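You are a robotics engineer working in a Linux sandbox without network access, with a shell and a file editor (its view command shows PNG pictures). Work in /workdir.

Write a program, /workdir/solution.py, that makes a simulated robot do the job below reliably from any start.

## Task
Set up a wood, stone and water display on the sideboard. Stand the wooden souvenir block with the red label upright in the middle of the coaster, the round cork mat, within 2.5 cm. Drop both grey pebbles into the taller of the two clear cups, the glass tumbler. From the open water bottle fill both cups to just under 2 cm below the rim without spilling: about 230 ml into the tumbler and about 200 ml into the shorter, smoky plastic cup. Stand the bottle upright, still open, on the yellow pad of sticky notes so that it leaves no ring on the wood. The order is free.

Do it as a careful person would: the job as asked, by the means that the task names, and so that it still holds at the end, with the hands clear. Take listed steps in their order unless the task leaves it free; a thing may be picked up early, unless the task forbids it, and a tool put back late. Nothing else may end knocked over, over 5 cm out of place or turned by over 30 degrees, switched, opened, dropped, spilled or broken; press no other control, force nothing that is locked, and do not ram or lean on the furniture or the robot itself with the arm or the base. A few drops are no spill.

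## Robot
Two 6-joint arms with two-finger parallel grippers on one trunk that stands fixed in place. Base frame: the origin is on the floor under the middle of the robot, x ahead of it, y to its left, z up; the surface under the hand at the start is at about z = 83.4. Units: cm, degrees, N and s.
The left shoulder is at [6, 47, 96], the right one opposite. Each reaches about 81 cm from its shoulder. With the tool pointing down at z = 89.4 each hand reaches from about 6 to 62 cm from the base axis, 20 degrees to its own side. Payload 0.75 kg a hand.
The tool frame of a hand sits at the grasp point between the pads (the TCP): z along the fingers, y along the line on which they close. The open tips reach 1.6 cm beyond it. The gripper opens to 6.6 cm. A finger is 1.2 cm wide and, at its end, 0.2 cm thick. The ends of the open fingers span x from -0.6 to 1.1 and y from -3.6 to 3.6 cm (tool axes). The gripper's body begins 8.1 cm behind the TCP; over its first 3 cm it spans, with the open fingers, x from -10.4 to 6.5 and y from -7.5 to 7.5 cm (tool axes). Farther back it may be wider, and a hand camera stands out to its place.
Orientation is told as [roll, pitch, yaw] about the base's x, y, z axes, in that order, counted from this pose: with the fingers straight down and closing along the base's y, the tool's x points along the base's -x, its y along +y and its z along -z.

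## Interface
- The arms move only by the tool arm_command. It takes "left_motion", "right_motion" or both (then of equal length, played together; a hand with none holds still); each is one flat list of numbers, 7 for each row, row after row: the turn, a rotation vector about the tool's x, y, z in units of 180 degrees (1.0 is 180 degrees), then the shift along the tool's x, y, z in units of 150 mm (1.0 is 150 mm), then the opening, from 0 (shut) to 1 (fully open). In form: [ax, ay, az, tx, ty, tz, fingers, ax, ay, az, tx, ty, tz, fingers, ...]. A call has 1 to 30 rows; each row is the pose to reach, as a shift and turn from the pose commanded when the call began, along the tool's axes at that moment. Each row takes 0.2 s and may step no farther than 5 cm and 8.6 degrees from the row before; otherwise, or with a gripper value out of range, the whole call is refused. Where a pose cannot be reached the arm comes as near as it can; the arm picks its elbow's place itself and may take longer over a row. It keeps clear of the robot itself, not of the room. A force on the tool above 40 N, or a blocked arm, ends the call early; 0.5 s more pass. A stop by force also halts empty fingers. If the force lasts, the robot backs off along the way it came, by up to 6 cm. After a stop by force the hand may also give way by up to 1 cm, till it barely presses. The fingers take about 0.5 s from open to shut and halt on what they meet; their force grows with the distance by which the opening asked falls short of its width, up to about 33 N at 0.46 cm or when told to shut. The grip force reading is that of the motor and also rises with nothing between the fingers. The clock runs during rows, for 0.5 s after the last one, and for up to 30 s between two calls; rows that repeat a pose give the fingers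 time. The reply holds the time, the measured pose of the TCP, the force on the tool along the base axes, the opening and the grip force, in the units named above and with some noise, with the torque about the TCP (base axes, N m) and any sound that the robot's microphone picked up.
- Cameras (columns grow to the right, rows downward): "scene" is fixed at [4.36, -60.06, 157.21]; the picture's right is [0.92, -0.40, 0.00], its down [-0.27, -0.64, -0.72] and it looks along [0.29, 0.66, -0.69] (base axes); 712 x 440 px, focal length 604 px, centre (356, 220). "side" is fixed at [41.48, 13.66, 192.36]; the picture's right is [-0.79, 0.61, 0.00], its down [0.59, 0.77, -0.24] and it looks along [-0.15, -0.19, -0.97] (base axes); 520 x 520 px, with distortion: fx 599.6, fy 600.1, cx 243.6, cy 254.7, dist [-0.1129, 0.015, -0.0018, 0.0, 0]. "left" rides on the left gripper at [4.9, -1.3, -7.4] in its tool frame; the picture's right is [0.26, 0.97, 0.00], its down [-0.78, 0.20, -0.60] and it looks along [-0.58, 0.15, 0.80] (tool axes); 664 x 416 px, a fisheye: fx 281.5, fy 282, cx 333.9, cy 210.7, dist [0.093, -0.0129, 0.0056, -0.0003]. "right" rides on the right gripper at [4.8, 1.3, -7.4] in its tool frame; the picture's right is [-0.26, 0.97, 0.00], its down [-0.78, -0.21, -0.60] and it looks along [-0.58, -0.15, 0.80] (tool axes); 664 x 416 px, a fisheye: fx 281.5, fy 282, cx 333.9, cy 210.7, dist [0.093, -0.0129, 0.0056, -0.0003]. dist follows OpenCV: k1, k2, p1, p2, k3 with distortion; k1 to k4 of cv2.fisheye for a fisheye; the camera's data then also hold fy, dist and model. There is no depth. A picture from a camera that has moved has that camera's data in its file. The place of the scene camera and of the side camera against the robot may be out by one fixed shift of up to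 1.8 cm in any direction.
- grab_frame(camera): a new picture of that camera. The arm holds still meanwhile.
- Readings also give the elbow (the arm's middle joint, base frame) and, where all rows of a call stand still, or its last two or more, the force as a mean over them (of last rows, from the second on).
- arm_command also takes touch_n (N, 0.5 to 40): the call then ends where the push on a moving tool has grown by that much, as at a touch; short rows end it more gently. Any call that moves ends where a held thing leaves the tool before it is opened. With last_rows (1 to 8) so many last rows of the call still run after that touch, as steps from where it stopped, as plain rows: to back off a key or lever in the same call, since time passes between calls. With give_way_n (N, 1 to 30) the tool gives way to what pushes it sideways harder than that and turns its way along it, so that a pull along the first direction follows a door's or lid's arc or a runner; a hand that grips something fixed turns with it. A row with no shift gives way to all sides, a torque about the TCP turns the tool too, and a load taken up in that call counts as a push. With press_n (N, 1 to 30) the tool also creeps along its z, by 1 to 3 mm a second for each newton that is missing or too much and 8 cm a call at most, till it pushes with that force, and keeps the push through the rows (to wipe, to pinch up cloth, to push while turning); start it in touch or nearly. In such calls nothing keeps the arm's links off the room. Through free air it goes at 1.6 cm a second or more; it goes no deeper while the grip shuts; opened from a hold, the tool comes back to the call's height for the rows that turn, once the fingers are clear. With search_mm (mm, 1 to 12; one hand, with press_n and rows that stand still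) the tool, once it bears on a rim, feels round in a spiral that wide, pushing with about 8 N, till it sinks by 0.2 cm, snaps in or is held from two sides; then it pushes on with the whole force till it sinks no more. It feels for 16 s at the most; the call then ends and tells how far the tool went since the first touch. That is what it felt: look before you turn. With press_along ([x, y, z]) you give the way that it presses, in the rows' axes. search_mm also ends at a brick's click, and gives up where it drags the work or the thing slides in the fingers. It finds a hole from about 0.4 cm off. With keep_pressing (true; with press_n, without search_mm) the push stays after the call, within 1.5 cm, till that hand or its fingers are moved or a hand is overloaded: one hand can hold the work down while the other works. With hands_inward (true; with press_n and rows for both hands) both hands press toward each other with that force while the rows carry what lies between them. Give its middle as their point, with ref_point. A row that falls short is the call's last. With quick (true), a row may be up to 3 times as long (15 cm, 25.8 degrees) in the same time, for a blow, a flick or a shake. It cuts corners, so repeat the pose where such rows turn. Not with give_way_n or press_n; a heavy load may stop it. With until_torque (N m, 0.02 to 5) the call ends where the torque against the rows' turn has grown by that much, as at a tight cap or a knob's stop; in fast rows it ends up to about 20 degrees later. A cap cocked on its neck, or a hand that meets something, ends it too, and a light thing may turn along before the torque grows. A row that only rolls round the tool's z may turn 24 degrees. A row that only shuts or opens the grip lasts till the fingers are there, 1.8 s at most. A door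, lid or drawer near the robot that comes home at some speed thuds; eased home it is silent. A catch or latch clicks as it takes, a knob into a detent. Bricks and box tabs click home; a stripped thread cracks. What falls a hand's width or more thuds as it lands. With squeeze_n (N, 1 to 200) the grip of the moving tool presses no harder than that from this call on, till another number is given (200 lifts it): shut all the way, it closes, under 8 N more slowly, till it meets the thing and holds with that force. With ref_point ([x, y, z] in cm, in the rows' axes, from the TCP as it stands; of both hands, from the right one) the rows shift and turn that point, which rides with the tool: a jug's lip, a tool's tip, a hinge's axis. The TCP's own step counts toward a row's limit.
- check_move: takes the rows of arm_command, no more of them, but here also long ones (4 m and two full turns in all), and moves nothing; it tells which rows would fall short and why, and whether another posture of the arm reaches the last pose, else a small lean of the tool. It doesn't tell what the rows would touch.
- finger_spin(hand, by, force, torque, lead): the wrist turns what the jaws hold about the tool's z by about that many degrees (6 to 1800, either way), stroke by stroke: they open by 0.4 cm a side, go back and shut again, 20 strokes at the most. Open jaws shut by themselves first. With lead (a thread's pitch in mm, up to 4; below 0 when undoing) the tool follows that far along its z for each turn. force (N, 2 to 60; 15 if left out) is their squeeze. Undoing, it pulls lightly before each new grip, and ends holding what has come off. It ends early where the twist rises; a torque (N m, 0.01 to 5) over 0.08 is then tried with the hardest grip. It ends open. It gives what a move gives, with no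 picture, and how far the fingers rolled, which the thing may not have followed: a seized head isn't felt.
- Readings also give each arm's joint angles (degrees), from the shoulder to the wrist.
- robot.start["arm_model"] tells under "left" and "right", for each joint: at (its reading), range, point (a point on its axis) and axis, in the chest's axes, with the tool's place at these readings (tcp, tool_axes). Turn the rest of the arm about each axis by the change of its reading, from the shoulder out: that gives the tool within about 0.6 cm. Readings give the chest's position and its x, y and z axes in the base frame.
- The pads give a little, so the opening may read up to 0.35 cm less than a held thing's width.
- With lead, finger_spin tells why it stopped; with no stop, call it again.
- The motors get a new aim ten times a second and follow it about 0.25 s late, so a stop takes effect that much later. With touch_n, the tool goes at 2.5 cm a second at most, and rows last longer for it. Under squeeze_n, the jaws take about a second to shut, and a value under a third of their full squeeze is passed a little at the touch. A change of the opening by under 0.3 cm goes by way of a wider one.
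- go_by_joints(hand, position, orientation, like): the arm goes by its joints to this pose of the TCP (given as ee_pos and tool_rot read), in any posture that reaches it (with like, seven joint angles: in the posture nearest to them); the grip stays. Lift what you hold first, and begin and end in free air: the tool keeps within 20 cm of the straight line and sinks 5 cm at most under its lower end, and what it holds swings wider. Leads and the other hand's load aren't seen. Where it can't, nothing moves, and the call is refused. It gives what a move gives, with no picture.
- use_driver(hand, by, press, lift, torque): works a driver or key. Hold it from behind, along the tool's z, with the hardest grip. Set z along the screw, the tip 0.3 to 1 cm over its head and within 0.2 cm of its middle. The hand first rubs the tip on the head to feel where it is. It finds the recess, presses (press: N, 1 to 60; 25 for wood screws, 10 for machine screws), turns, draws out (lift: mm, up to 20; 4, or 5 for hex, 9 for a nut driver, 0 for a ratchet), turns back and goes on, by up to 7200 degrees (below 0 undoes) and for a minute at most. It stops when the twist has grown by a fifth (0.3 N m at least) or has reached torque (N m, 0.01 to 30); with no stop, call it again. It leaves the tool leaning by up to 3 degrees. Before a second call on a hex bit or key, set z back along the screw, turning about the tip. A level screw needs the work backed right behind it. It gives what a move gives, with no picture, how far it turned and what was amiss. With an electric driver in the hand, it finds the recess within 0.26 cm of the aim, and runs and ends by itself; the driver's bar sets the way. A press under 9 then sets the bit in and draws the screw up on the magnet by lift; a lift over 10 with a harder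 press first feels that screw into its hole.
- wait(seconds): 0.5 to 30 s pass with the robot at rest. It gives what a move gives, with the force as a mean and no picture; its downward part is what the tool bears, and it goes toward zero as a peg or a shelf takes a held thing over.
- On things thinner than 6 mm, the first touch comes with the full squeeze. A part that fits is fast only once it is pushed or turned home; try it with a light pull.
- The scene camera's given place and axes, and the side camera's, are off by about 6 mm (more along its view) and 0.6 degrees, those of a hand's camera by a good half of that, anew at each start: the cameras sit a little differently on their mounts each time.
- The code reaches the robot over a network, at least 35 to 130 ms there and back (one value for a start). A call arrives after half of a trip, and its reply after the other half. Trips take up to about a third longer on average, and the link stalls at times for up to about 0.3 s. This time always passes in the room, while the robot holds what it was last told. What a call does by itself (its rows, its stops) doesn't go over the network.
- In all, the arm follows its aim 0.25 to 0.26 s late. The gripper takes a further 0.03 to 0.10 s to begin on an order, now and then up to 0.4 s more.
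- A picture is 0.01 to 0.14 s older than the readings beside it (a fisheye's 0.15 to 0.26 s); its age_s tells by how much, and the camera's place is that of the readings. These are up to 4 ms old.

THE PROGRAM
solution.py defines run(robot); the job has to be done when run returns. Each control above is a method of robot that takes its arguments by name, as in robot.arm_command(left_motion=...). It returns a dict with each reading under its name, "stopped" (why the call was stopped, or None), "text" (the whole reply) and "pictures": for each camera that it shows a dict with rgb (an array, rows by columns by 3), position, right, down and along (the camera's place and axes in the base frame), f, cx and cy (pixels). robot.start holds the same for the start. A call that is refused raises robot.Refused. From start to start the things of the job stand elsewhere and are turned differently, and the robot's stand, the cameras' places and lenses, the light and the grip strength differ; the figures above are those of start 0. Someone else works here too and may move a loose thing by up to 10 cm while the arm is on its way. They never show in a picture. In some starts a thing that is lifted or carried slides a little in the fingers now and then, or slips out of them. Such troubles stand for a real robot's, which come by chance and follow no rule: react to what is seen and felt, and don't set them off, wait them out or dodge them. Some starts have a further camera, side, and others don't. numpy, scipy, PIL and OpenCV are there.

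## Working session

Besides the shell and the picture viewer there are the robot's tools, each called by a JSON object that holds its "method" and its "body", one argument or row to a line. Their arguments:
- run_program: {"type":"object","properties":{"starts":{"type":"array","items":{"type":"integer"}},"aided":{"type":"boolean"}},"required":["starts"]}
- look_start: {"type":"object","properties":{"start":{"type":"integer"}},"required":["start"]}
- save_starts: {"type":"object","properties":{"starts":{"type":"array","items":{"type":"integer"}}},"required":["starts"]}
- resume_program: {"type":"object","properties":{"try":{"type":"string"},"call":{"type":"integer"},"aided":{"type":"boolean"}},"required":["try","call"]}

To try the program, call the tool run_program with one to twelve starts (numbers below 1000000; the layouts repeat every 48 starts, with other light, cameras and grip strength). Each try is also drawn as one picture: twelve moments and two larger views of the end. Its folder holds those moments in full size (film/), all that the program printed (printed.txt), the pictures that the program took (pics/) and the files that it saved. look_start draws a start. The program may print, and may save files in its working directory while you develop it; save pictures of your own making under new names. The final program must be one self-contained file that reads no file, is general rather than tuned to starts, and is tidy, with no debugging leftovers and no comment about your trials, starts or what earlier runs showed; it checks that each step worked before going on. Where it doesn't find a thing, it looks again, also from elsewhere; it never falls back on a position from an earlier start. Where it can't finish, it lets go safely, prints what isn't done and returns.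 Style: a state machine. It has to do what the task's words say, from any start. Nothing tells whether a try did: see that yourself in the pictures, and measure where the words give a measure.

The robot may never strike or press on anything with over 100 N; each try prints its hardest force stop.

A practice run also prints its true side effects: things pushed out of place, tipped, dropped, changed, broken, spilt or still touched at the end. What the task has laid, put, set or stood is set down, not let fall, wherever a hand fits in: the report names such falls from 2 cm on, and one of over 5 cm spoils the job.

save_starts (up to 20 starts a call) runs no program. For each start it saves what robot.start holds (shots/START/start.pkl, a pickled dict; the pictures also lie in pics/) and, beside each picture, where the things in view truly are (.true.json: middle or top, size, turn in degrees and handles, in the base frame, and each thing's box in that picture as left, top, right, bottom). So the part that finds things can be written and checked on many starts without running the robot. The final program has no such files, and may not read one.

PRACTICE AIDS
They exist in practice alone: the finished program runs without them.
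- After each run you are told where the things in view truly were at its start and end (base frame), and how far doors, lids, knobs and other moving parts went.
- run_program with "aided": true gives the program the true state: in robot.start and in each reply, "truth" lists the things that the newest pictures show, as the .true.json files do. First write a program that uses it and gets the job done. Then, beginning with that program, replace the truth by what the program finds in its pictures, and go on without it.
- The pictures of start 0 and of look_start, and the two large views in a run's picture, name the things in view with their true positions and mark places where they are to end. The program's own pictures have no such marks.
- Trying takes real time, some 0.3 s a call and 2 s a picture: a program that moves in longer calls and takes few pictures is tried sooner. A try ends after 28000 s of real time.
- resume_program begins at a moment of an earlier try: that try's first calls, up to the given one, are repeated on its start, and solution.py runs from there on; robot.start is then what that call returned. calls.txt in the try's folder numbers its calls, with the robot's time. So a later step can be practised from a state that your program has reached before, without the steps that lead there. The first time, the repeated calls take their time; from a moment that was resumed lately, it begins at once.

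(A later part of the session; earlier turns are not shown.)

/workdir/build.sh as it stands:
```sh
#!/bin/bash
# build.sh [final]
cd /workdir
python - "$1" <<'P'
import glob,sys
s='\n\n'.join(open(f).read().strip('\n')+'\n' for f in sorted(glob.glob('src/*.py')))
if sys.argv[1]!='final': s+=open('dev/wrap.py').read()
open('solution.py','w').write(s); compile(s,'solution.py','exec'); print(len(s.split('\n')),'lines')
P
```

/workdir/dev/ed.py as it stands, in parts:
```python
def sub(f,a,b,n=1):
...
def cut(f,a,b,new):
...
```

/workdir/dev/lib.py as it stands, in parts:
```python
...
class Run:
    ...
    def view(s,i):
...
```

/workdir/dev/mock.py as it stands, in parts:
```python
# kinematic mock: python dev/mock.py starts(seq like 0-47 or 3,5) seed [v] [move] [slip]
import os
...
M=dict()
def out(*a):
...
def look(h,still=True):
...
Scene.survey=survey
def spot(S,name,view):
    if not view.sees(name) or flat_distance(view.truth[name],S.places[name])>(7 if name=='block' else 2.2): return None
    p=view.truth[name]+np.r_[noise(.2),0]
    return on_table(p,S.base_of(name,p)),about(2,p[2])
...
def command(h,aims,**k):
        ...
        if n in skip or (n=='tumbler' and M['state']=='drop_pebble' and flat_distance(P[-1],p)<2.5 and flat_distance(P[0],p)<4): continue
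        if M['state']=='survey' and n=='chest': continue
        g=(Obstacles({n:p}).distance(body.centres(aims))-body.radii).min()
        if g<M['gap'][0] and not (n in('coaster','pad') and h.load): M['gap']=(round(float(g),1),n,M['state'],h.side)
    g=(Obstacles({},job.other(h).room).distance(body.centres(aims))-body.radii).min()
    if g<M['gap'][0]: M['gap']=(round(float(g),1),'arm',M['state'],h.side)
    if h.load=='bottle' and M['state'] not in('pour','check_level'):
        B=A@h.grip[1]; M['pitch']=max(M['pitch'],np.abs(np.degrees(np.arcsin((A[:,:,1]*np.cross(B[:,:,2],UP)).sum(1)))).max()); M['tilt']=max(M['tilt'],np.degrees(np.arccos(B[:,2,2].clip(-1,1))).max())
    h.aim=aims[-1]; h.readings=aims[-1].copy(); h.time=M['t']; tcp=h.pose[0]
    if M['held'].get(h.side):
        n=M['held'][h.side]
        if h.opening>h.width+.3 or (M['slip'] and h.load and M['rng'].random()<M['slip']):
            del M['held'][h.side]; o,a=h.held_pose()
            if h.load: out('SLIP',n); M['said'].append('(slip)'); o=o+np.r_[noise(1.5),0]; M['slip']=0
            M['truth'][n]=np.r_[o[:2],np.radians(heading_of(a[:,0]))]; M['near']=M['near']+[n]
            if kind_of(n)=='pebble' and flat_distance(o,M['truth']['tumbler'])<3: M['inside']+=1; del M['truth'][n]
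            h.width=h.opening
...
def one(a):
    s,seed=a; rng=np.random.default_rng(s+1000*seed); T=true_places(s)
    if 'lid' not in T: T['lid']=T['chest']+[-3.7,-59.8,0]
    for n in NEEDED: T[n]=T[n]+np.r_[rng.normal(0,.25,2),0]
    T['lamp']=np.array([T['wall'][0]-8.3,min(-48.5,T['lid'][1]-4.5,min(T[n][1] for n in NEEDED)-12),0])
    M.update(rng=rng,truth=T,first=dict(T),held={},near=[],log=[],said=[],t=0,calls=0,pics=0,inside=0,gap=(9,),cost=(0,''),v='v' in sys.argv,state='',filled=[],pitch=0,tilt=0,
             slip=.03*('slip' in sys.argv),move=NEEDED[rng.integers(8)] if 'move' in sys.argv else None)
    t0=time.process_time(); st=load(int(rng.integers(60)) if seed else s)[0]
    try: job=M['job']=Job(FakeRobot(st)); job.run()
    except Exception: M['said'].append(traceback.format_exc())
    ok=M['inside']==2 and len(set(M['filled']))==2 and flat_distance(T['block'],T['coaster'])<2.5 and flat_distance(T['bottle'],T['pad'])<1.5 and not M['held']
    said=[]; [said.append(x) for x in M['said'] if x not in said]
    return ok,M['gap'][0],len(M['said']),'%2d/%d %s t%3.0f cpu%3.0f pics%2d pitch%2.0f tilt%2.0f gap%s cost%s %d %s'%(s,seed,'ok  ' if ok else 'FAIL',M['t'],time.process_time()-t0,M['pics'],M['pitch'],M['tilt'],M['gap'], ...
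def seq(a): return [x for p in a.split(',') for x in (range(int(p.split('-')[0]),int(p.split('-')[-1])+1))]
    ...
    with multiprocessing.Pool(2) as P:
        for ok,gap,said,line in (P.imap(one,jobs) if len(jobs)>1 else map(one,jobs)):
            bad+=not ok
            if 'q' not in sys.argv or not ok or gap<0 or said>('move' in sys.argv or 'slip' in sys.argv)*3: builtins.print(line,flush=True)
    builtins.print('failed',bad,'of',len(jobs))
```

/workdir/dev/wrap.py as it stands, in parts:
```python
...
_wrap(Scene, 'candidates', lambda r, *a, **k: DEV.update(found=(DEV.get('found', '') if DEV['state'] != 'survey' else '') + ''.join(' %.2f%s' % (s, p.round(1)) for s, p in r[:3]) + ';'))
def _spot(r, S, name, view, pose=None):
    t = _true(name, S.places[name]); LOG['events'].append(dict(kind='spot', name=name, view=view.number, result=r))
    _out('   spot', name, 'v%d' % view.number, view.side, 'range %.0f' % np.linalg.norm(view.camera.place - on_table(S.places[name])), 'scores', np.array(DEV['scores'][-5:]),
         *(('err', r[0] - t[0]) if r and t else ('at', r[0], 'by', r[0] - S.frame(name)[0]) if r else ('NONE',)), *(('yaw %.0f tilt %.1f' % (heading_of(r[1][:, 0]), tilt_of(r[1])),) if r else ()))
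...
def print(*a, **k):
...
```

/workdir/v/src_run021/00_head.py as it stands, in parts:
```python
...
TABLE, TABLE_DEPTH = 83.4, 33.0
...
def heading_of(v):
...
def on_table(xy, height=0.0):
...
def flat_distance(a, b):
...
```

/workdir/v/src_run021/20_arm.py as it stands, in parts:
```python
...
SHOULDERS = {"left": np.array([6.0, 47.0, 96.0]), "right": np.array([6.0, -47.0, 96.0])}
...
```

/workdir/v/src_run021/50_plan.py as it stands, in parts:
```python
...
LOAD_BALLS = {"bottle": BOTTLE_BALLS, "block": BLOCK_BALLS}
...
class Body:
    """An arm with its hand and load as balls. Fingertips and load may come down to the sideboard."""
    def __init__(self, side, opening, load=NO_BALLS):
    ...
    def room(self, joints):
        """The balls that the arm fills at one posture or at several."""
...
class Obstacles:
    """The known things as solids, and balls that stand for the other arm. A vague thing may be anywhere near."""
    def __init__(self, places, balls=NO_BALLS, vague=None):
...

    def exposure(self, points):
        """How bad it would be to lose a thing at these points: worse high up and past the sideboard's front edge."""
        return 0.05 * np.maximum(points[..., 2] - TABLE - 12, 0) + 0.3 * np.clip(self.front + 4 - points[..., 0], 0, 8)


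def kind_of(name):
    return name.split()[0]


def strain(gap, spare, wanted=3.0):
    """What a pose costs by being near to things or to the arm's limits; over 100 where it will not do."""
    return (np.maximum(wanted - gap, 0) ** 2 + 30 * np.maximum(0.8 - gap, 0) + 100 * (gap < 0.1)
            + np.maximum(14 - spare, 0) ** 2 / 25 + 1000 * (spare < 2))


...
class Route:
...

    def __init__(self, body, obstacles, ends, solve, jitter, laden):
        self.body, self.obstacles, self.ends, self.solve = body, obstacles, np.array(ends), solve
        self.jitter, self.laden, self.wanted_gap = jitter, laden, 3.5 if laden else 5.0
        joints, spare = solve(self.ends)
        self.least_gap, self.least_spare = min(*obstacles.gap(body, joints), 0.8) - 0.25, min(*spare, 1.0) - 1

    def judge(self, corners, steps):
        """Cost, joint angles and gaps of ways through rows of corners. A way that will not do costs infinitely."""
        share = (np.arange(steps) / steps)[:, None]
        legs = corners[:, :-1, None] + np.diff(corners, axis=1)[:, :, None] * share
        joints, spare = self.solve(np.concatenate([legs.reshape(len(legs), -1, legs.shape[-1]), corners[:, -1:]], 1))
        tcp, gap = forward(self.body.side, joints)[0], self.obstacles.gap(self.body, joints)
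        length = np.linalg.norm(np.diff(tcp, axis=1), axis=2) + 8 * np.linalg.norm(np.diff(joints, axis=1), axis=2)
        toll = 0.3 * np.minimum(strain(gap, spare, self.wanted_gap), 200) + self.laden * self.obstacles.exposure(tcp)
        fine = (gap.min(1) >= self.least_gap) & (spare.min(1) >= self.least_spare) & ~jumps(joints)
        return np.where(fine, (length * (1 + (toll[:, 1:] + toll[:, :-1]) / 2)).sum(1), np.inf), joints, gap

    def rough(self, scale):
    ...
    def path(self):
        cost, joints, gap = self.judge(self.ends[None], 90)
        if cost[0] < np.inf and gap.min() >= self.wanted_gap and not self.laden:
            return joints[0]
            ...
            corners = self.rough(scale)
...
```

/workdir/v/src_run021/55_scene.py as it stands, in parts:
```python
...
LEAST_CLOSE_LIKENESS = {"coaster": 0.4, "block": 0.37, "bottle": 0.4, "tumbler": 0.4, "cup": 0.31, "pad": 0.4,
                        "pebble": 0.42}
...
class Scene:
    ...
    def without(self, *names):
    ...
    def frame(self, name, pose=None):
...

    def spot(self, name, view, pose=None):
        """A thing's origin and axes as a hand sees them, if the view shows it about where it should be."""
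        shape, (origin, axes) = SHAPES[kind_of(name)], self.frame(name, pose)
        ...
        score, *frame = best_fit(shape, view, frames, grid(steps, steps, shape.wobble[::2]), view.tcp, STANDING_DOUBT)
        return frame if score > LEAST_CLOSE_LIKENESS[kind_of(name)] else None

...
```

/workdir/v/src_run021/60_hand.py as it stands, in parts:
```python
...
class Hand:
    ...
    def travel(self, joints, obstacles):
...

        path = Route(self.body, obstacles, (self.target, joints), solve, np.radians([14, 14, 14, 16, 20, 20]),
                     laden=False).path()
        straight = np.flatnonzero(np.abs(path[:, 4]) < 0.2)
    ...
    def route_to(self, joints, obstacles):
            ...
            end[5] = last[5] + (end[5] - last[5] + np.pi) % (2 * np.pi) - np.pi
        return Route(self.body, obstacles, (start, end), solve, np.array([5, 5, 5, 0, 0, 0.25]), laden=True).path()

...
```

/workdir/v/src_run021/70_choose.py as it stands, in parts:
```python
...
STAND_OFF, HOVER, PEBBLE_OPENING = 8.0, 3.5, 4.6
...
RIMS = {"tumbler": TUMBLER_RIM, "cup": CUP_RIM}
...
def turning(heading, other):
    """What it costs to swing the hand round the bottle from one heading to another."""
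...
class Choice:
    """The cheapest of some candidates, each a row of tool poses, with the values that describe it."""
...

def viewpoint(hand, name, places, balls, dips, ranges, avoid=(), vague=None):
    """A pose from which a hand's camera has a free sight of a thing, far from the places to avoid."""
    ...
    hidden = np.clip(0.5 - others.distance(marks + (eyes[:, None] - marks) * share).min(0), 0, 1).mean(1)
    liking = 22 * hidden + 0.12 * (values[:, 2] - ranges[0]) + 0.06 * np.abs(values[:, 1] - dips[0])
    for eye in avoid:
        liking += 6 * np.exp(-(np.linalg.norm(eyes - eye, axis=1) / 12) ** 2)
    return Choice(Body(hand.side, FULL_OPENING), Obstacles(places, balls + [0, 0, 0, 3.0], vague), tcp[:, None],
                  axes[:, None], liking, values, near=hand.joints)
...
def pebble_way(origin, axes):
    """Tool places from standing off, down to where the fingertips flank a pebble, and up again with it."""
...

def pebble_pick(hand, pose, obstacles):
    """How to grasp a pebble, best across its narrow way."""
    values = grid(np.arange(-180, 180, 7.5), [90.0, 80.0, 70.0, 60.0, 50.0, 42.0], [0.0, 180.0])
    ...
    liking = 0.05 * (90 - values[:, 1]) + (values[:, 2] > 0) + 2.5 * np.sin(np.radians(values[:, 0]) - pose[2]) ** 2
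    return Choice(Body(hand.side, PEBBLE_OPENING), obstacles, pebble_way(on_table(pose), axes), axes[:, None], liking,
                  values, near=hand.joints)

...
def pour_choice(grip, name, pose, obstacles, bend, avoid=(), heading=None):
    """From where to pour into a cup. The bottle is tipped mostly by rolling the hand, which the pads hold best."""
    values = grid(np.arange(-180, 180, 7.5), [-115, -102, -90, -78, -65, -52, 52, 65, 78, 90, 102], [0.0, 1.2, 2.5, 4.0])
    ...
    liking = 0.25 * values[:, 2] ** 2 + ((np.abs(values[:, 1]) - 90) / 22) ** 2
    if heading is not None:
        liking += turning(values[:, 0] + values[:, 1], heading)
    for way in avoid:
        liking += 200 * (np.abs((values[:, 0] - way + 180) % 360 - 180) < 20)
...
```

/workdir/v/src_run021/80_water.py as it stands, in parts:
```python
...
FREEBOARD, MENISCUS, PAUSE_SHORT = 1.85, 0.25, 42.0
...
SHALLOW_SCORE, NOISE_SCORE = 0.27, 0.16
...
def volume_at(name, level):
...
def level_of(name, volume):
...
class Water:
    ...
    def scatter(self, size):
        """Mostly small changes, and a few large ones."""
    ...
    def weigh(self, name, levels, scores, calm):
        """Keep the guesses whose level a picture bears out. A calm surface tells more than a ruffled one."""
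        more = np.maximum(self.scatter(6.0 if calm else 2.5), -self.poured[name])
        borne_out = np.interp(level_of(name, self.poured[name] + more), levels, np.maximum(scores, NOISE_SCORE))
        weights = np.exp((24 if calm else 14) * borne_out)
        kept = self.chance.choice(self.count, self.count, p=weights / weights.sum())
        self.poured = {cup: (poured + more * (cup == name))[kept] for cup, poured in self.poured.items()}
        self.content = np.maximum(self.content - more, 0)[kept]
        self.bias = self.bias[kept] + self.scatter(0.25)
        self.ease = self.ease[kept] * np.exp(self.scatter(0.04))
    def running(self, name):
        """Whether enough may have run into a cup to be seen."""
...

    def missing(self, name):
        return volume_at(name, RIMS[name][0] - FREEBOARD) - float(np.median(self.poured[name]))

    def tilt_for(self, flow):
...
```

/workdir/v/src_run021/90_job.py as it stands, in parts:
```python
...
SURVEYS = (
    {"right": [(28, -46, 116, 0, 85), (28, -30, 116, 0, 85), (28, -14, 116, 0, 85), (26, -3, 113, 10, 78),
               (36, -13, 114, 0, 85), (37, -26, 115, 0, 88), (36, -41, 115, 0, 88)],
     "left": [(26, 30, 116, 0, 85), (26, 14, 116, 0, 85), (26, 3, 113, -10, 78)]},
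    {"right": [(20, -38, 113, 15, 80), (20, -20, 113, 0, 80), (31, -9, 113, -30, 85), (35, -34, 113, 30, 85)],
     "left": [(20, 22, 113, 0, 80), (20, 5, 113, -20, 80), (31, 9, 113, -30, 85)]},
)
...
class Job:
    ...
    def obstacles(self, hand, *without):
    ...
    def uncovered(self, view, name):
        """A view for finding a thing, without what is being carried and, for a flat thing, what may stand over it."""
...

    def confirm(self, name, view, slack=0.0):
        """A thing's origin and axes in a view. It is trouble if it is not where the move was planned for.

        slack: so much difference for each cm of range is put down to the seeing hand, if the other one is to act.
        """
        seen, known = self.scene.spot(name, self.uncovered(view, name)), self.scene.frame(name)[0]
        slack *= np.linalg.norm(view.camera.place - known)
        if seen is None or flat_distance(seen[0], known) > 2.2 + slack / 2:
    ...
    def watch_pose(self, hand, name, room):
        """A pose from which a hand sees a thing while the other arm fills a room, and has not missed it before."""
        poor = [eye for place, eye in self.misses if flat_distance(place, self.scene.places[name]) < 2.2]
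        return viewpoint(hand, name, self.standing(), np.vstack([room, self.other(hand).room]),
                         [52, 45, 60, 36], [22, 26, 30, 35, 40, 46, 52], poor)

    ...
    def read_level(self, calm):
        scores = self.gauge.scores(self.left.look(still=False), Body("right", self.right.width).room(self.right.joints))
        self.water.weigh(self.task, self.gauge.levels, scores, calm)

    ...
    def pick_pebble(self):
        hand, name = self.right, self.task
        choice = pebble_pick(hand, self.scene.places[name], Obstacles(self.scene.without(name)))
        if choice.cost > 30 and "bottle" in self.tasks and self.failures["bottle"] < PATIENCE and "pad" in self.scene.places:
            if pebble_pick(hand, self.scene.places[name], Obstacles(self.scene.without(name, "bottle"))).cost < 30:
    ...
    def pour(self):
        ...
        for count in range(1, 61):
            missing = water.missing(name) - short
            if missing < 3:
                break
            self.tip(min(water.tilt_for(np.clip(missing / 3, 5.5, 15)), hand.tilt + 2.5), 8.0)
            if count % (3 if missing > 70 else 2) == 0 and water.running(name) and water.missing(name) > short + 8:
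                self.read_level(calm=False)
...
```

```bash
cd /workdir
python - <<'E'
exec(open('/workdir/dev/ed.py').read())
# water
sub('src/80_water.py','''        """Keep the guesses whose level a picture bears out. A calm surface tells more than a ruffled one."""
        more = np.maximum(self.scatter(6.0 if calm else 2.5), -self.poured[name])
        borne_out = np.interp(level_of(name, self.poured[name] + more), levels, np.maximum(scores, NOISE_SCORE))
''','''        """Keep the guesses whose level a picture bears out.

        A calm surface tells more than a ruffled one, which may not show at all.
        """
        more = np.maximum(self.scatter(6.0 if calm else 2.5), -self.poured[name])
        scores = np.maximum(scores, NOISE_SCORE if calm else SHALLOW_SCORE)
        borne_out = np.interp(level_of(name, self.poured[name] + more), levels, scores)
''')
sub('src/80_water.py','''    def missing(self, name):
        return volume_at(name, RIMS[name][0] - FREEBOARD) - float(np.median(self.poured[name]))
''','''    def missing(self, name, sureness=0.5):
        """So many ml at least, with some sureness, a cup lacks to its mark."""
        return volume_at(name, RIMS[name][0] - FREEBOARD) - float(np.quantile(self.poured[name], sureness))
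''')
sub('src/90_job.py','''            missing = water.missing(name) - short
''','''            missing = water.missing(name, 0.7) - short
''')
sub('src/90_job.py','''            if count % (3 if missing > 70 else 2) == 0 and water.running(name) and water.missing(name) > short + 8:''',
'''            if count % (3 if missing > 70 else 2) == 0 and water.running(name) and water.missing(name, 0.7) > short + 8:''')
sub('src/90_job.py','''        scores = self.gauge.scores(self.left.look(still=False), Body("right", self.right.width).room(self.right.joints))
''','''        scores = self.gauge.scores(self.left.look(still=False), self.right.room)
''')
sub('src/70_choose.py','''    """From where to pour into a cup. The bottle is tipped mostly by rolling the hand, which the pads hold best."""''',
'''    """From where to pour into a cup, best not from the left arm's side, where the bottle would hide it.

    The bottle is tipped mostly by rolling the hand, which the pads hold best.
    """''')
sub('src/70_choose.py','''    if heading is not None:
        liking += turning(values[:, 0] + values[:, 1], heading)
''','''    liking += 18 * np.exp(-4 * turning(values[:, 0], heading_of(on_table(pose) - SHOULDERS["left"])))
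    if heading is not None:
        liking += turning(values[:, 0] + values[:, 1], heading)
''')
# stretch
sub('src/50_plan.py','''+ np.maximum(14 - spare, 0) ** 2 / 25 + 1000 * (spare < 2))''','''+ np.maximum(14 - spare, 0) ** 2 / 25 + np.clip(8 - spare, 0, 6) ** 2 / 3 + 1000 * (spare < 2))''')
sub('src/90_job.py','(26, -3, 113, 10, 78)','(26, -5, 113, 12, 78)')
sub('src/90_job.py','(26, 3, 113, -10, 78)','(26, 5, 113, -12, 78)')
sub('src/90_job.py','(36, -13, 114, 0, 85)','(36, -14, 113.5, 2, 85)')
sub('src/90_job.py','(31, -9, 113, -30, 85)','(31, -11, 113, -30, 85)')
sub('src/90_job.py','(31, 9, 113, -30, 85)','(31, 10, 113, -30, 85)')
# misses
sub('src/55_scene.py','''    def spot(self, name, view, pose=None):
        """A thing's origin and axes as a hand sees them, if the view shows it about where it should be."""''',
'''    def spot(self, name, view, pose=None, strictness=1.0):
        """A thing's origin and axes as a hand sees them, if the view shows it about where it should be."""''')
sub('src/55_scene.py','score > LEAST_CLOSE_LIKENESS[kind_of(name)] else','score > strictness * LEAST_CLOSE_LIKENESS[kind_of(name)] else')
sub('src/90_job.py','''    def confirm(self, name, view, slack=0.0):
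        """A thing's origin and axes in a view. It is trouble if it is not where the move was planned for.

''','''    def missed_from(self, name):
        """The places from which a camera has missed a thing that was then found just where it had been."""
        return [eye for place, eye in self.misses if flat_distance(place, self.scene.places[name]) < 2.2]

    def confirm(self, name, view, slack=0.0):
        """A thing's origin and axes in a view. It is trouble if it is not where the move was planned for.

        Where the thing has proved hard to see, a fainter likeness will do.
''')
sub('src/90_job.py','''        seen, known = self.scene.spot(name, self.uncovered(view, name)), self.scene.frame(name)[0]
''','''        seen = self.scene.spot(name, self.uncovered(view, name), strictness=0.87 ** len(self.missed_from(name)))
        known = self.scene.frame(name)[0]
''')
sub('src/90_job.py','''        poor = [eye for place, eye in self.misses if flat_distance(place, self.scene.places[name]) < 2.2]
''','')
sub('src/90_job.py','[22, 26, 30, 35, 40, 46, 52], poor)','[22, 26, 30, 35, 40, 46, 52], self.missed_from(name))')
sub('src/70_choose.py','''    liking = 22 * hidden + 0.12 * (values[:, 2] - ranges[0]) + 0.06 * np.abs(values[:, 1] - dips[0])
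    for eye in avoid:
        liking += 6 * np.exp(-(np.linalg.norm(eyes - eye, axis=1) / 12) ** 2)
''','''    liking = 22 * hidden + 0.12 * (values[:, 2] - ranges[0]) + 0.06 * np.abs(values[:, 1] - dips[0])
    liking += nearness(eyes, avoid, 12.0)
''')
sub('src/70_choose.py','''def viewpoint(hand,''','''def nearness(places, avoid, reach):
    """What places cost by lying within about some reach of those to avoid."""
    return sum(6 * np.exp(-(np.linalg.norm(places - other, axis=1) / reach) ** 2) for other in avoid)


def viewpoint(hand,''')
sub('src/70_choose.py','''def pebble_pick(hand, pose, obstacles):
    """How to grasp a pebble, best across its narrow way."""''','''def pebble_pick(hand, pose, obstacles, avoid=()):
    """How to grasp a pebble, best across its narrow way and with the camera far from the places to avoid."""''')
sub('src/70_choose.py','''    return Choice(Body(hand.side, PEBBLE_OPENING), obstacles, pebble_way(on_table(pose), axes), axes[:, None], liking,
                  values, near=hand.joints)''','''    way = pebble_way(on_table(pose), axes)
    liking += sum(nearness(way[:, step] + axes @ hand.mount.place, avoid, 5.0) for step in (0, 1))
    return Choice(Body(hand.side, PEBBLE_OPENING), obstacles, way, axes[:, None], liking, values, near=hand.joints)''')
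sub('src/90_job.py','''        choice = pebble_pick(hand, self.scene.places[name], Obstacles(self.scene.without(name)))
''','''        choice = pebble_pick(hand, self.scene.places[name], Obstacles(self.scene.without(name)), self.missed_from(name))
''')
sub('dev/wrap.py','def _spot(r, S, name, view, pose=None):','def _spot(r, S, name, view, pose=None, **k):')
sub('dev/mock.py','def spot(S,name,view):','def spot(S,name,view,**k):')
sub('dev/mock.py',"""    h.aim=aims[-1]; h.readings""","""    if h.load and kind_of(h.load)=='pebble':
        hh=P[1:,2]-TABLE-1.4; T=M['truth']; outside=np.hypot(*(P[1:,:2]-T['tumbler'][:2]).T)>2.6
        pr=np.clip(1-(P[1:,0]-T['wall'][0]+33)/(1.5*np.maximum(hh,.1)),0,1)*outside*np.clip(hh/8,0,1); M['risk']+=.2*pr.sum()+.6*pr[-1]; M['tp']+=.2*outside.sum()+.6*outside[-1]
    h.aim=aims[-1]; h.readings""")
sub('dev/mock.py','pitch=0,tilt=0,','pitch=0,tilt=0,risk=0,tp=0,')
sub('dev/mock.py',"return ok,M['gap'][0],len(M['said']),","return ok,M['gap'][0],len(M['said']),(M['risk'],M['tp'],M['t']),")
sub('dev/mock.py',"for ok,gap,said,line in","for ok,gap,said,risk,line in")
sub('dev/mock.py',"bad+=not ok","bad+=not ok; risks.append(risk)")
sub('dev/mock.py',"; bad=0","; bad=0; risks=[]")
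sub('dev/mock.py',"builtins.print('failed',bad,'of',len(jobs))","builtins.print('failed',bad,'of',len(jobs),'risk, pebble time, time',np.mean(risks,0))")
E
timeout 570 python dev/mock.py 0-47 1 q
```

```text
failed 0 of 48 risk, pebble time, time [  1.52   7.7  310.95]
```

```bash
cd /workdir && python - <<'E'
exec(open('/workdir/dev/ed.py').read())
cut('src/50_plan.py','    def exposure(self, points):','def kind_of(name):','''    def exposure(self, points, load):
        """How bad it would be to lose a load at these points: worse high up and near the sideboard's front edge.

        A pebble bounces and rolls, the farther the longer its fall.
        """
        height = points[..., 2] - TABLE
        scatter = 4.0 if load in LOAD_BALLS else 1.8 * np.clip(height - 2.0, 2.0, 11.0)
        return 0.05 * np.maximum(height - 12, 0) + 0.3 * np.clip(self.front + scatter - points[..., 0], 0, 2 * scatter)


''')
sub('src/50_plan.py','def __init__(self, body, obstacles, ends, solve, jitter, laden):','def __init__(self, body, obstacles, ends, solve, jitter, load=None):')
sub('src/50_plan.py','self.jitter, self.laden, self.wanted_gap = jitter, laden, 3.5 if laden else 5.0','self.jitter, self.load, self.wanted_gap = jitter, load, 3.5 if load else 5.0')
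sub('src/50_plan.py','''        toll = 0.3 * np.minimum(strain(gap, spare, self.wanted_gap), 200) + self.laden * self.obstacles.exposure(tcp)
''','''        toll = 0.3 * np.minimum(strain(gap, spare, self.wanted_gap), 200)
        if self.load:
            toll += self.obstacles.exposure(tcp, self.load)
''')
sub('src/50_plan.py','and not self.laden:','and not self.load:')
sub('src/60_hand.py','''np.radians([14, 14, 14, 16, 20, 20]),
                     laden=False).path()''','''np.radians([14, 14, 14, 16, 20, 20])).path()''')
sub('src/60_hand.py','laden=True).path()','self.load).path()')
E
timeout 570 python dev/mock.py 0-47 1 q
```

```text
failed 0 of 48 risk, pebble time, time [  0.87   8.61 312.12]
```

```bash
cd /workdir && ./build.sh && rm -rf v/src_run023 && cp -r src v/src_run023; cat dev/sum.sh; df -h /workdir | tail -1
```

```text
2173 lines
#!/bin/bash
# short digest of runs
for d in /workdir/runs/$1; do echo "## $(basename $d)"; grep -E '!!|NONE|calm|real |refind|inside|offsets' $d/dev.txt | grep -v TEXT | cut -c1-190; done
/dev/vda        252G  3.3G   78G   5% /
```

{"method": "run_program", "body": {
  "starts": [152,156,157,158,159,160,161,162],
  "aided": true
}}

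```text
start 152: the program ran to its end; ended at 413 s after 337 calls; force stops 0; side effects: none; picture: runs/023_start152/film.png
truly, at the start (base frame, cm): wooden souvenir block middle [33.1, 13.3, 89.7], turned -90.0 degrees; coaster top [33.1, 26.7, 84.0], turned -82.0 degrees; pebble middle [28.9, -23.4, 84.1], turned 23.0 degrees; tumbler middle [35.2, -12.6, 88.0], turned -94.0 degrees; pebble middle [40.5, -23.8, 84.1], turned 162.0 degrees; water bottle middle [38.5, -41.3, 94.1], turned 105.0 degrees; clear pen cup middle [52.9, -7.7, 87.2], turned -80.0 degrees; sticky notes middle [51.8, -23.3, 83.9], turned -21.0 degrees; model ship middle [45.3, 58.0, 103.6], turned -90.0 degrees; forest picture block middle [39.5, 49.7, 87.4], turned -90.0 degrees; lid middle [47.0, -39.9, 84.1], turned -90.0 degrees; coaster middle [33.1, 26.7, 83.7], turned -82.0 degrees; keepsake chest lid middle [50.4, 19.9, 95.4], turned to -0.0 degrees (shut 0.0, open 92.0); camera middle [48.5, 15.5, 101.1], turned -90.0 degrees; right light bar button middle [52.2, -59.3, 95.6], slid to -0.0 (shut 0.0, open 0.3); keepsake chest middle [50.7, 19.9, 89.0], turned -90.0 degrees
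truly, at the end (base frame, cm): wooden souvenir block middle [32.9, 26.1, 90.3], turned -89.0 degrees; coaster top [33.2, 26.6, 84.0], turned -81.0 degrees; pebble middle [35.1, -14.5, 85.2], turned 16.0 degrees; tumbler middle [35.2, -12.6, 88.0], turned -94.0 degrees; pebble middle [35.2, -11.5, 85.3], turned 173.0 degrees; water bottle middle [51.3, -23.3, 95.1], turned 103.0 degrees; clear pen cup middle [52.9, -7.7, 87.2], turned -80.0 degrees; sticky notes middle [51.8, -23.3, 83.9], turned -21.0 degrees; model ship middle [45.3, 58.0, 103.6], turned -90.0 degrees; forest picture block middle [39.5, 49.7, 87.4], turned -90.0 degrees; right light bar button middle [52.2, -59.3, 95.6], slid to -0.0 (shut 0.0, open 0.3); coaster middle [33.2, 26.6, 83.7], turned -81.0 degrees; lid middle [47.0, -39.9, 84.1], turned -90.0 degrees; camera middle [48.5, 15.5, 101.1], turned -90.0 degrees; keepsake chest lid middle [50.4, 19.9, 95.4], turned to -0.0 degrees (shut 0.0, open 92.0)
truly, parts that move: keepsake chest lid turns from 0 (shut) to 92 (open) degrees: -0 at the start, -0 to -0 on the way, -0 at the end; right light bar button slides from 0 (shut) to 3 (open) mm: -0 at the start, -0 to -0 on the way, -0 at the end; sideboard drawer slides from 0 (shut) to 195 (open) mm: 0 at the start, 0 to 0 on the way, 0 at the end; keepsake chest drawer slides from 0 (shut) to 90 (open) mm: 0 at the start, 0 to 0 on the way, 0 at the end
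Trouble: the pebble 2 is not where it was.

start 156: the program ran to its end; ended at 389 s after 315 calls; force stops 0; side effects: none; picture: runs/023_start156/film.png
truly, at the start (base frame, cm): wooden souvenir block middle [37.5, -8.9, 89.7], turned -90.0 degrees; coaster top [35.6, 20.2, 84.0], turned -80.0 degrees; pebble middle [30.9, -32.4, 84.1], turned 10.0 degrees; tumbler middle [39.9, -25.6, 88.0], turned -74.0 degrees; pebble middle [43.3, -17.1, 84.1], turned 24.0 degrees; water bottle middle [40.1, -37.7, 94.1], turned -153.0 degrees; clear pen cup middle [54.2, -15.9, 87.2], turned 80.0 degrees; sticky notes middle [52.8, -39.8, 83.9], turned 27.0 degrees; right light bar button middle [52.2, -54.3, 95.6], slid to -0.0 (shut 0.0, open 0.3); model ship middle [45.2, 63.0, 103.6], turned -90.0 degrees; lid middle [47.0, -48.3, 84.1], turned -90.0 degrees; forest picture block middle [39.5, 54.7, 87.4], turned -90.0 degrees; coaster middle [35.6, 20.2, 83.7], turned -80.0 degrees
truly, at the end (base frame, cm): wooden souvenir block middle [35.3, 19.4, 90.3], turned -105.0 degrees; coaster top [35.6, 20.3, 84.0], turned -80.0 degrees; pebble middle [41.2, -26.8, 85.3], turned -105.0 degrees; tumbler middle [39.9, -25.6, 88.0], turned -74.0 degrees; pebble middle [38.6, -23.7, 85.6], turned 56.0 degrees; water bottle middle [52.8, -39.7, 95.1], turned -169.0 degrees; clear pen cup middle [54.2, -15.9, 87.2], turned 80.0 degrees; sticky notes middle [52.8, -39.8, 83.9], turned 27.0 degrees; model ship middle [45.2, 63.0, 103.6], turned -90.0 degrees; right light bar button middle [52.2, -54.3, 95.6], slid to -0.0 (shut 0.0, open 0.3); forest picture block middle [39.5, 54.7, 87.4], turned -90.0 degrees; lid middle [47.0, -48.3, 84.1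], turned -90.0 degrees; coaster middle [35.6, 20.3, 83.7], turned -80.0 degrees
truly, parts that move: right light bar button slides from 0 (shut) to 3 (open) mm: -0 at the start, -0 to -0 on the way, -0 at the end; keepsake chest lid turns from 0 (shut) to 92 (open) degrees: -0 at the start, -0 to -0 on the way, -0 at the end; keepsake chest drawer slides from 0 (shut) to 90 (open) mm: 0 at the start, 0 to 0 on the way, 0 at the end; sideboard drawer slides from 0 (shut) to 195 (open) mm: 0 at the start, 0 to 0 on the way, 0 at the end

start 157: the program ran to its end; ended at 623 s after 434 calls; force stops 1, the hardest at 40 N; side effects: pebble on the floor; picture: runs/023_start157/film.png
truly, at the start (base frame, cm): wooden souvenir block middle [39.8, -7.1, 89.7], turned -90.0 degrees; coaster top [33.3, 17.3, 84.0], turned 32.0 degrees; pebble middle [35.7, -34.4, 84.1], turned -117.0 degrees; tumbler middle [29.3, -15.9, 88.0], turned 165.0 degrees; pebble middle [31.7, -34.0, 84.1], turned -99.0 degrees; water bottle middle [39.1, -28.2, 94.1], turned -98.0 degrees; clear pen cup middle [52.0, -17.8, 87.2], turned 58.0 degrees; sticky notes middle [49.2, -29.7, 83.9], turned -96.0 degrees; model ship middle [45.2, 58.0, 103.6], turned -90.0 degrees; forest picture block middle [39.5, 49.7, 87.4], turned -90.0 degrees; right light bar button middle [52.2, -59.3, 95.6], slid to -0.0 (shut 0.0, open 0.3); lid middle [47.0, -50.1, 84.1], turned -90.0 degrees; coaster middle [33.3, 17.3, 83.7], turned 32.0 degrees; brass trophy middle [50.0, -6.0, 93.1], turned -90.0 degrees
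truly, at the end (base frame, cm): wooden souvenir block middle [32.8, 16.3, 90.3], turned -119.0 degrees; coaster top [33.3, 17.4, 84.0], turned 32.0 degrees; pebble middle [27.7, -16.5, 85.2], turned -8.0 degrees; tumbler middle [29.3, -15.9, 88.0], turned 165.0 degrees; pebble middle [10.4, -26.3, 0.7], turned -125.0 degrees; water bottle middle [48.8, -29.6, 95.1], turned -118.0 degrees; clear pen cup middle [52.0, -17.8, 87.2], turned 58.0 degrees; sticky notes middle [49.2, -29.7, 83.9], turned -96.0 degrees; model ship middle [45.2, 58.0, 103.6], turned -90.0 degrees; forest picture block middle [39.5, 49.7, 87.4], turned -90.0 degrees; right light bar button middle [52.2, -59.3, 95.6], slid to -0.0 (shut 0.0, open 0.3); lid middle [47.0, -50.1, 84.1], turned -90.0 degrees; coaster middle [33.3, 17.4, 83.7], turned 32.0 degrees
truly, parts that move: right light bar button slides from 0 (shut) to 3 (open) mm: -0 at the start, -0 to -0 on the way, -0 at the end; keepsake chest lid turns from 0 (shut) to 92 (open) degrees: -0 at the start, -0 to -0 on the way, -0 at the end; keepsake chest drawer slides from 0 (shut) to 90 (open) mm: 0 at the start, 0 to 0 on the way, 0 at the end; sideboard drawer slides from 0 (shut) to 195 (open) mm: 0 at the start, 0 to 0 on the way, 0 at the end; left light bar button slides from 0 (shut) to 3 (open) mm: -0 at the start, -0 to -0 on the way, -0 at the end
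Trouble: the right arm stopped: stopped in row 1 (right hand): the force on the tool passed its limit at 40 N (the readings are from after the stop); the commanded pose is now the measured one.
Trouble: the pebble 1 slipped out of the fingers.
Trouble: the pebble 1 is not to be seen.
Trouble: the pebble 1 is not to be seen.
Trouble: the pebble 1 is not to be seen.
Trouble: the pebble 1 is not to be seen.
Trouble: the pebble 2 is not where it was.
Not done: drop one pebble into the tumbler.

start 158: the program ran to its end; ended at 397 s after 325 calls; force stops 0; side effects: none; picture: runs/023_start158/film.png
truly, at the start (base frame, cm): wooden souvenir block middle [37.5, -12.7, 89.7], turned -90.0 degrees; coaster top [34.3, 11.7, 84.0], turned -127.0 degrees; pebble middle [32.2, -36.5, 84.1], turned -105.0 degrees; tumbler middle [30.8, -25.0, 88.0], turned 159.0 degrees; pebble middle [40.3, -47.8, 84.1], turned -1.0 degrees; water bottle middle [50.8, -44.5, 94.1], turned 90.0 degrees; clear pen cup middle [47.0, -17.6, 87.2], turned 135.0 degrees; sticky notes middle [42.6, -31.3, 83.9], turned 74.0 degrees; model ship middle [45.2, 58.0, 103.6], turned -90.0 degrees; forest picture block middle [39.5, 49.7, 87.4], turned -90.0 degrees; right light bar button middle [52.2, -59.3, 95.6], slid to -0.0 (shut 0.0, open 0.3); lid middle [47.0, -52.0, 84.1], turned -90.0 degrees
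truly, at the end (base frame, cm): wooden souvenir block middle [34.6, 11.1, 90.3], turned -105.0 degrees; coaster top [34.3, 11.8, 84.0], turned -128.0 degrees; pebble middle [30.8, -25.6, 85.3], turned -89.0 degrees; tumbler middle [30.8, -25.0, 88.0], turned 159.0 degrees; pebble middle [31.3, -23.2, 85.3], turned 48.0 degrees; water bottle middle [42.7, -31.6, 95.1], turned 120.0 degrees; clear pen cup middle [47.0, -17.6, 87.2], turned 135.0 degrees; sticky notes middle [42.6, -31.3, 83.9], turned 74.0 degrees; model ship middle [45.2, 58.0, 103.6], turned -90.0 degrees; forest picture block middle [39.5, 49.7, 87.4], turned -90.0 degrees; right light bar button middle [52.2, -59.3, 95.6], slid to -0.0 (shut 0.0, open 0.3); lid middle [47.0, -52.0, 84.1], turned -90.0 degrees
truly, parts that move: right light bar button slides from 0 (shut) to 3 (open) mm: -0 at the start, -0 to -0 on the way, -0 at the end; keepsake chest lid turns from 0 (shut) to 92 (open) degrees: -0 at the start, -0 to -0 on the way, -0 at the end; keepsake chest drawer slides from 0 (shut) to 90 (open) mm: 0 at the start, 0 to 0 on the way, 0 at the end; sideboard drawer slides from 0 (shut) to 195 (open) mm: 0 at the start, 0 to 0 on the way, 0 at the end; left light bar button slides from 0 (shut) to 3 (open) mm: -0 at the start, -0 to -0 on the way, -0 at the end

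start 159: the program ran to its end; ended at 471 s after 359 calls; force stops 0; side effects: none; picture: runs/023_start159/film.png
truly, at the start (base frame, cm): wooden souvenir block middle [36.1, 1.4, 89.7], turned -90.0 degrees; coaster top [35.6, 22.5, 84.0], turned 71.0 degrees; pebble middle [29.5, -25.1, 84.1], turned 36.0 degrees; tumbler middle [37.2, -10.8, 88.0], turned 1.0 degrees; pebble middle [51.1, -31.5, 84.1], turned -97.0 degrees; water bottle middle [37.5, -34.2, 94.1], turned -76.0 degrees; clear pen cup middle [49.9, -10.0, 87.2], turned 157.0 degrees; sticky notes middle [49.3, -22.2, 83.9], turned 58.0 degrees; model ship middle [45.3, 58.0, 103.6], turned -90.0 degrees; forest picture block middle [39.5, 49.7, 87.4], turned -90.0 degrees; lid middle [47.0, -41.2, 84.1], turned -90.0 degrees; right light bar button middle [52.2, -59.3, 95.6], slid to -0.0 (shut 0.0, open 0.3); keepsake chest lid middle [50.4, 18.6, 95.4], turned to -0.0 degrees (shut 0.0, open 92.0); coaster middle [35.6, 22.5, 83.7], turned 71.0 degrees; camera middle [48.5, 14.2, 101.1], turned -90.0 degrees
truly, at the end (base frame, cm): wooden souvenir block middle [35.6, 22.2, 90.3], turned -91.0 degrees; coaster top [35.7, 22.5, 84.0], turned 71.0 degrees; pebble middle [38.1, -11.2, 85.3], turned 79.0 degrees; tumbler middle [37.2, -10.8, 88.0], turned 1.0 degrees; pebble middle [35.3, -9.6, 85.3], turned 139.0 degrees; water bottle middle [48.9, -22.3, 95.1], turned -70.0 degrees; clear pen cup middle [49.9, -10.0, 87.2], turned 157.0 degrees; sticky notes middle [49.3, -22.2, 83.9], turned 58.0 degrees; model ship middle [45.3, 58.0, 103.6], turned -90.0 degrees; forest picture block middle [39.5, 49.7, 87.4], turned -90.0 degrees; right light bar button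 middle [52.2, -59.3, 95.6], slid to -0.0 (shut 0.0, open 0.3); lid middle [47.0, -41.2, 84.1], turned -90.0 degrees; coaster middle [35.7, 22.5, 83.7], turned 71.0 degrees; keepsake chest lid middle [50.4, 18.6, 95.4], turned to -0.0 degrees (shut 0.0, open 92.0); camera middle [48.5, 14.2, 101.1], turned -90.0 degrees
truly, parts that move: right light bar button slides from 0 (shut) to 3 (open) mm: -0 at the start, -0 to -0 on the way, -0 at the end; keepsake chest lid turns from 0 (shut) to 92 (open) degrees: -0 at the start, -0 to -0 on the way, -0 at the end; keepsake chest drawer slides from 0 (shut) to 90 (open) mm: 0 at the start, 0 to 0 on the way, 0 at the end; sideboard drawer slides from 0 (shut) to 195 (open) mm: 0 at the start, 0 to 0 on the way, 0 at the end
Trouble: the fingers found no hold on the pebble 2.
Trouble: the pebble 2 is not where it was.

start 160: the program ran to its end; ended at 409 s after 306 calls; force stops 0; side effects: none; picture: runs/023_start160/film.png
truly, at the start (base frame, cm): wooden souvenir block middle [32.3, 15.0, 89.7], turned -90.0 degrees; coaster top [32.8, 29.5, 84.0], turned 46.0 degrees; pebble middle [33.5, -28.0, 84.1], turned 15.0 degrees; tumbler middle [35.3, -6.2, 88.0], turned 94.0 degrees; pebble middle [40.8, -17.1, 84.1], turned -162.0 degrees; water bottle middle [33.0, -20.0, 94.1], turned 52.0 degrees; clear pen cup middle [46.2, -8.1, 87.2], turned -178.0 degrees; sticky notes middle [54.6, -24.6, 83.9], turned 109.0 degrees; camera middle [48.5, 22.3, 101.1], turned -90.0 degrees; brass trophy middle [50.0, 11.0, 93.1], turned -90.0 degrees; keepsake chest lid middle [50.4, 26.7, 95.4], turned to -0.0 degrees (shut 0.0, open 92.0); lid middle [47.0, -33.1, 84.1], turned -90.0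 degrees; coaster middle [32.8, 29.5, 83.7], turned 46.0 degrees; keepsake chest middle [50.7, 26.7, 89.0], turned -90.0 degrees; keepsake chest drawer middle [48.6, 26.7, 85.7], slid to 0.0 (shut 0.0, open 9.0); sideboard drawer middle [39.1, 10.8, 73.6], slid to 0.0 (shut 0.0, open 19.5)
truly, at the end (base frame, cm): wooden souvenir block middle [32.1, 29.1, 90.3], turned -89.0 degrees; coaster top [32.8, 29.5, 84.0], turned 46.0 degrees; pebble middle [34.7, -6.6, 85.2], turned 63.0 degrees; tumbler middle [35.3, -6.2, 88.0], turned 94.0 degrees; pebble middle [37.2, -5.5, 85.3], turned -80.0 degrees; water bottle middle [54.1, -24.5, 95.1], turned 46.0 degrees; clear pen cup middle [46.2, -8.1, 87.2], turned -178.0 degrees; sticky notes middle [54.6, -24.6, 83.9], turned 109.0 degrees; model ship middle [45.2, 63.0, 103.6], turned -90.0 degrees; forest picture block middle [39.5, 54.7, 87.4], turned -90.0 degrees; right light bar button middle [52.2, -54.3, 95.6], slid to -0.0 (shut 0.0, open 0.3); coaster middle [32.8, 29.5, 83.7], turned 46.0 degrees; camera middle [48.5, 22.3, 101.1], turned -90.0 degrees; keepsake chest lid middle [50.4, 26.7, 95.4], turned to -0.0 degrees (shut 0.0, open 92.0); lid middle [47.0, -33.1, 84.1], turned -90.0 degrees; keepsake chest middle [50.7, 26.7, 89.0], turned -90.0 degrees
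truly, parts that move: keepsake chest lid turns from 0 (shut) to 92 (open) degrees: -0 at the start, -0 to -0 on the way, -0 at the end; keepsake chest drawer slides from 0 (shut) to 90 (open) mm: 0 at the start, 0 to 0 on the way, 0 at the end; sideboard drawer slides from 0 (shut) to 195 (open) mm: 0 at the start, 0 to 0 on the way, 0 at the end; right light bar button slides from 0 (shut) to 3 (open) mm: -0 at the start, -0 to -0 on the way, -0 at the end

start 161: the program ran to its end; ended at 418 s after 309 calls; force stops 0; side effects: none; picture: runs/023_start161/film.png
truly, at the start (base frame, cm): wooden souvenir block middle [37.5, -3.3, 89.7], turned -90.0 degrees; coaster top [35.7, 21.5, 84.0], turned 118.0 degrees; pebble middle [29.6, -12.7, 84.1], turned 85.0 degrees; tumbler middle [37.6, -15.8, 88.0], turned 173.0 degrees; pebble middle [34.6, -25.1, 84.1], turned -15.0 degrees; water bottle middle [40.5, -32.5, 94.1], turned 102.0 degrees; clear pen cup middle [51.3, -8.7, 87.2], turned 31.0 degrees; sticky notes middle [55.0, -34.2, 83.9], turned -59.0 degrees; model ship middle [45.3, 68.0, 103.6], turned -90.0 degrees; forest picture block middle [39.5, 59.7, 87.4], turned -90.0 degrees; brass trophy middle [50.0, 1.4, 93.1], turned -90.0 degrees; lid middle [47.0, -42.7, 84.1], turned -90.0 degrees; right light bar button middle [52.2, -49.3, 95.6], slid to -0.0 (shut 0.0, open 0.3); coaster middle [35.7, 21.5, 83.7], turned 118.0 degrees; keepsake chest lid middle [50.4, 17.1, 95.4], turned to -0.0 degrees (shut 0.0, open 92.0); camera middle [48.5, 12.7, 101.1], turned -90.0 degrees
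truly, at the end (base frame, cm): wooden souvenir block middle [35.4, 21.1, 90.3], turned -90.0 degrees; coaster top [35.7, 21.6, 84.0], turned 118.0 degrees; pebble middle [36.8, -14.5, 85.3], turned 76.0 degrees; tumbler middle [37.6, -15.8, 88.0], turned 173.0 degrees; pebble middle [38.2, -16.1, 85.3], turned -2.0 degrees; water bottle middle [54.6, -34.3, 95.1], turned 102.0 degrees; clear pen cup middle [51.3, -8.7, 87.2], turned 31.0 degrees; sticky notes middle [55.0, -34.2, 83.9], turned -59.0 degrees; right light bar button middle [52.2, -49.3, 95.6], slid to -0.0 (shut 0.0, open 0.3); model ship middle [45.3, 68.0, 103.6], turned -90.0 degrees; forest picture block middle [39.5, 59.7, 87.4], turned -90.0 degrees; lid middle [47.0, -42.7, 84.1], turned -90.0 degrees; coaster middle [35.7, 21.6, 83.7], turned 118.0 degrees; keepsake chest lid middle [50.4, 17.1, 95.4], turned to -0.0 degrees (shut 0.0, open 92.0); camera middle [48.5, 12.7, 101.1], turned -90.0 degrees
truly, parts that move: right light bar button slides from 0 (shut) to 3 (open) mm: -0 at the start, -0 to -0 on the way, -0 at the end; keepsake chest lid turns from 0 (shut) to 92 (open) degrees: -0 at the start, -0 to -0 on the way, -0 at the end; keepsake chest drawer slides from 0 (shut) to 90 (open) mm: 0 at the start, 0 to 0 on the way, 0 at the end; sideboard drawer slides from 0 (shut) to 195 (open) mm: 0 at the start, 0 to 0 on the way, 0 at the end

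start 162: the program ran to its end; ended at 421 s after 329 calls; force stops 0; side effects: none; picture: runs/023_start162/film.png
truly, at the start (base frame, cm): wooden souvenir block middle [34.2, -0.1, 89.7], turned -90.0 degrees; coaster top [30.8, 19.9, 84.0], turned -119.0 degrees; pebble middle [29.0, -9.4, 84.1], turned -52.0 degrees; tumbler middle [40.1, -16.0, 88.0], turned 164.0 degrees; pebble middle [33.7, -30.9, 84.1], turned 99.0 degrees; water bottle middle [40.0, -26.4, 94.1], turned 0.0 degrees; clear pen cup middle [53.1, -7.1, 87.2], turned 156.0 degrees; sticky notes middle [53.7, -21.7, 83.9], turned -28.0 degrees; model ship middle [45.2, 58.0, 103.6], turned -90.0 degrees; forest picture block middle [39.5, 49.7, 87.4], turned -90.0 degrees; lid middle [47.0, -39.3, 84.1], turned -90.0 degrees; keepsake chest lid middle [50.4, 20.5, 95.4], turned to -0.0 degrees (shut 0.0, open 92.0); camera middle [48.5, 16.1, 101.1], turned -90.0 degrees; brass trophy middle [50.0, 4.8, 93.1], turned -90.0 degrees; coaster middle [30.8, 19.9, 83.7], turned -119.0 degrees; keepsake chest middle [50.7, 20.5, 89.0], turned -90.0 degrees
truly, at the end (base frame, cm): wooden souvenir block middle [30.7, 19.4, 90.3], turned -90.0 degrees; coaster top [30.8, 19.8, 84.0], turned -119.0 degrees; pebble middle [41.6, -17.1, 85.6], turned -63.0 degrees; tumbler middle [40.3, -15.9, 88.0], turned 163.0 degrees; pebble middle [39.8, -16.4, 85.3], turned -27.0 degrees; water bottle middle [53.8, -21.5, 95.1], turned -6.0 degrees; clear pen cup middle [53.1, -7.1, 87.2], turned 156.0 degrees; sticky notes middle [53.7, -21.7, 83.9], turned -28.0 degrees; model ship middle [45.2, 58.0, 103.6], turned -90.0 degrees; forest picture block middle [39.5, 49.7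, 87.4], turned -90.0 degrees; right light bar button middle [52.2, -59.3, 95.6], slid to -0.0 (shut 0.0, open 0.3); lid middle [47.0, -39.3, 84.1], turned -90.0 degrees; camera middle [48.5, 16.1, 101.1], turned -90.0 degrees; keepsake chest lid middle [50.4, 20.5, 95.4], turned to -0.0 degrees (shut 0.0, open 92.0); coaster middle [30.8, 19.8, 83.7], turned -119.0 degrees
truly, parts that move: keepsake chest lid turns from 0 (shut) to 92 (open) degrees: -0 at the start, -0 to -0 on the way, -0 at the end; right light bar button slides from 0 (shut) to 3 (open) mm: -0 at the start, -0 to -0 on the way, -0 at the end; sideboard drawer slides from 0 (shut) to 195 (open) mm: 0 at the start, 0 to 0 on the way, 0 at the end; keepsake chest drawer slides from 0 (shut) to 90 (open) mm: 0 at the start, 0 to 0 on the way, 0 at the end
```

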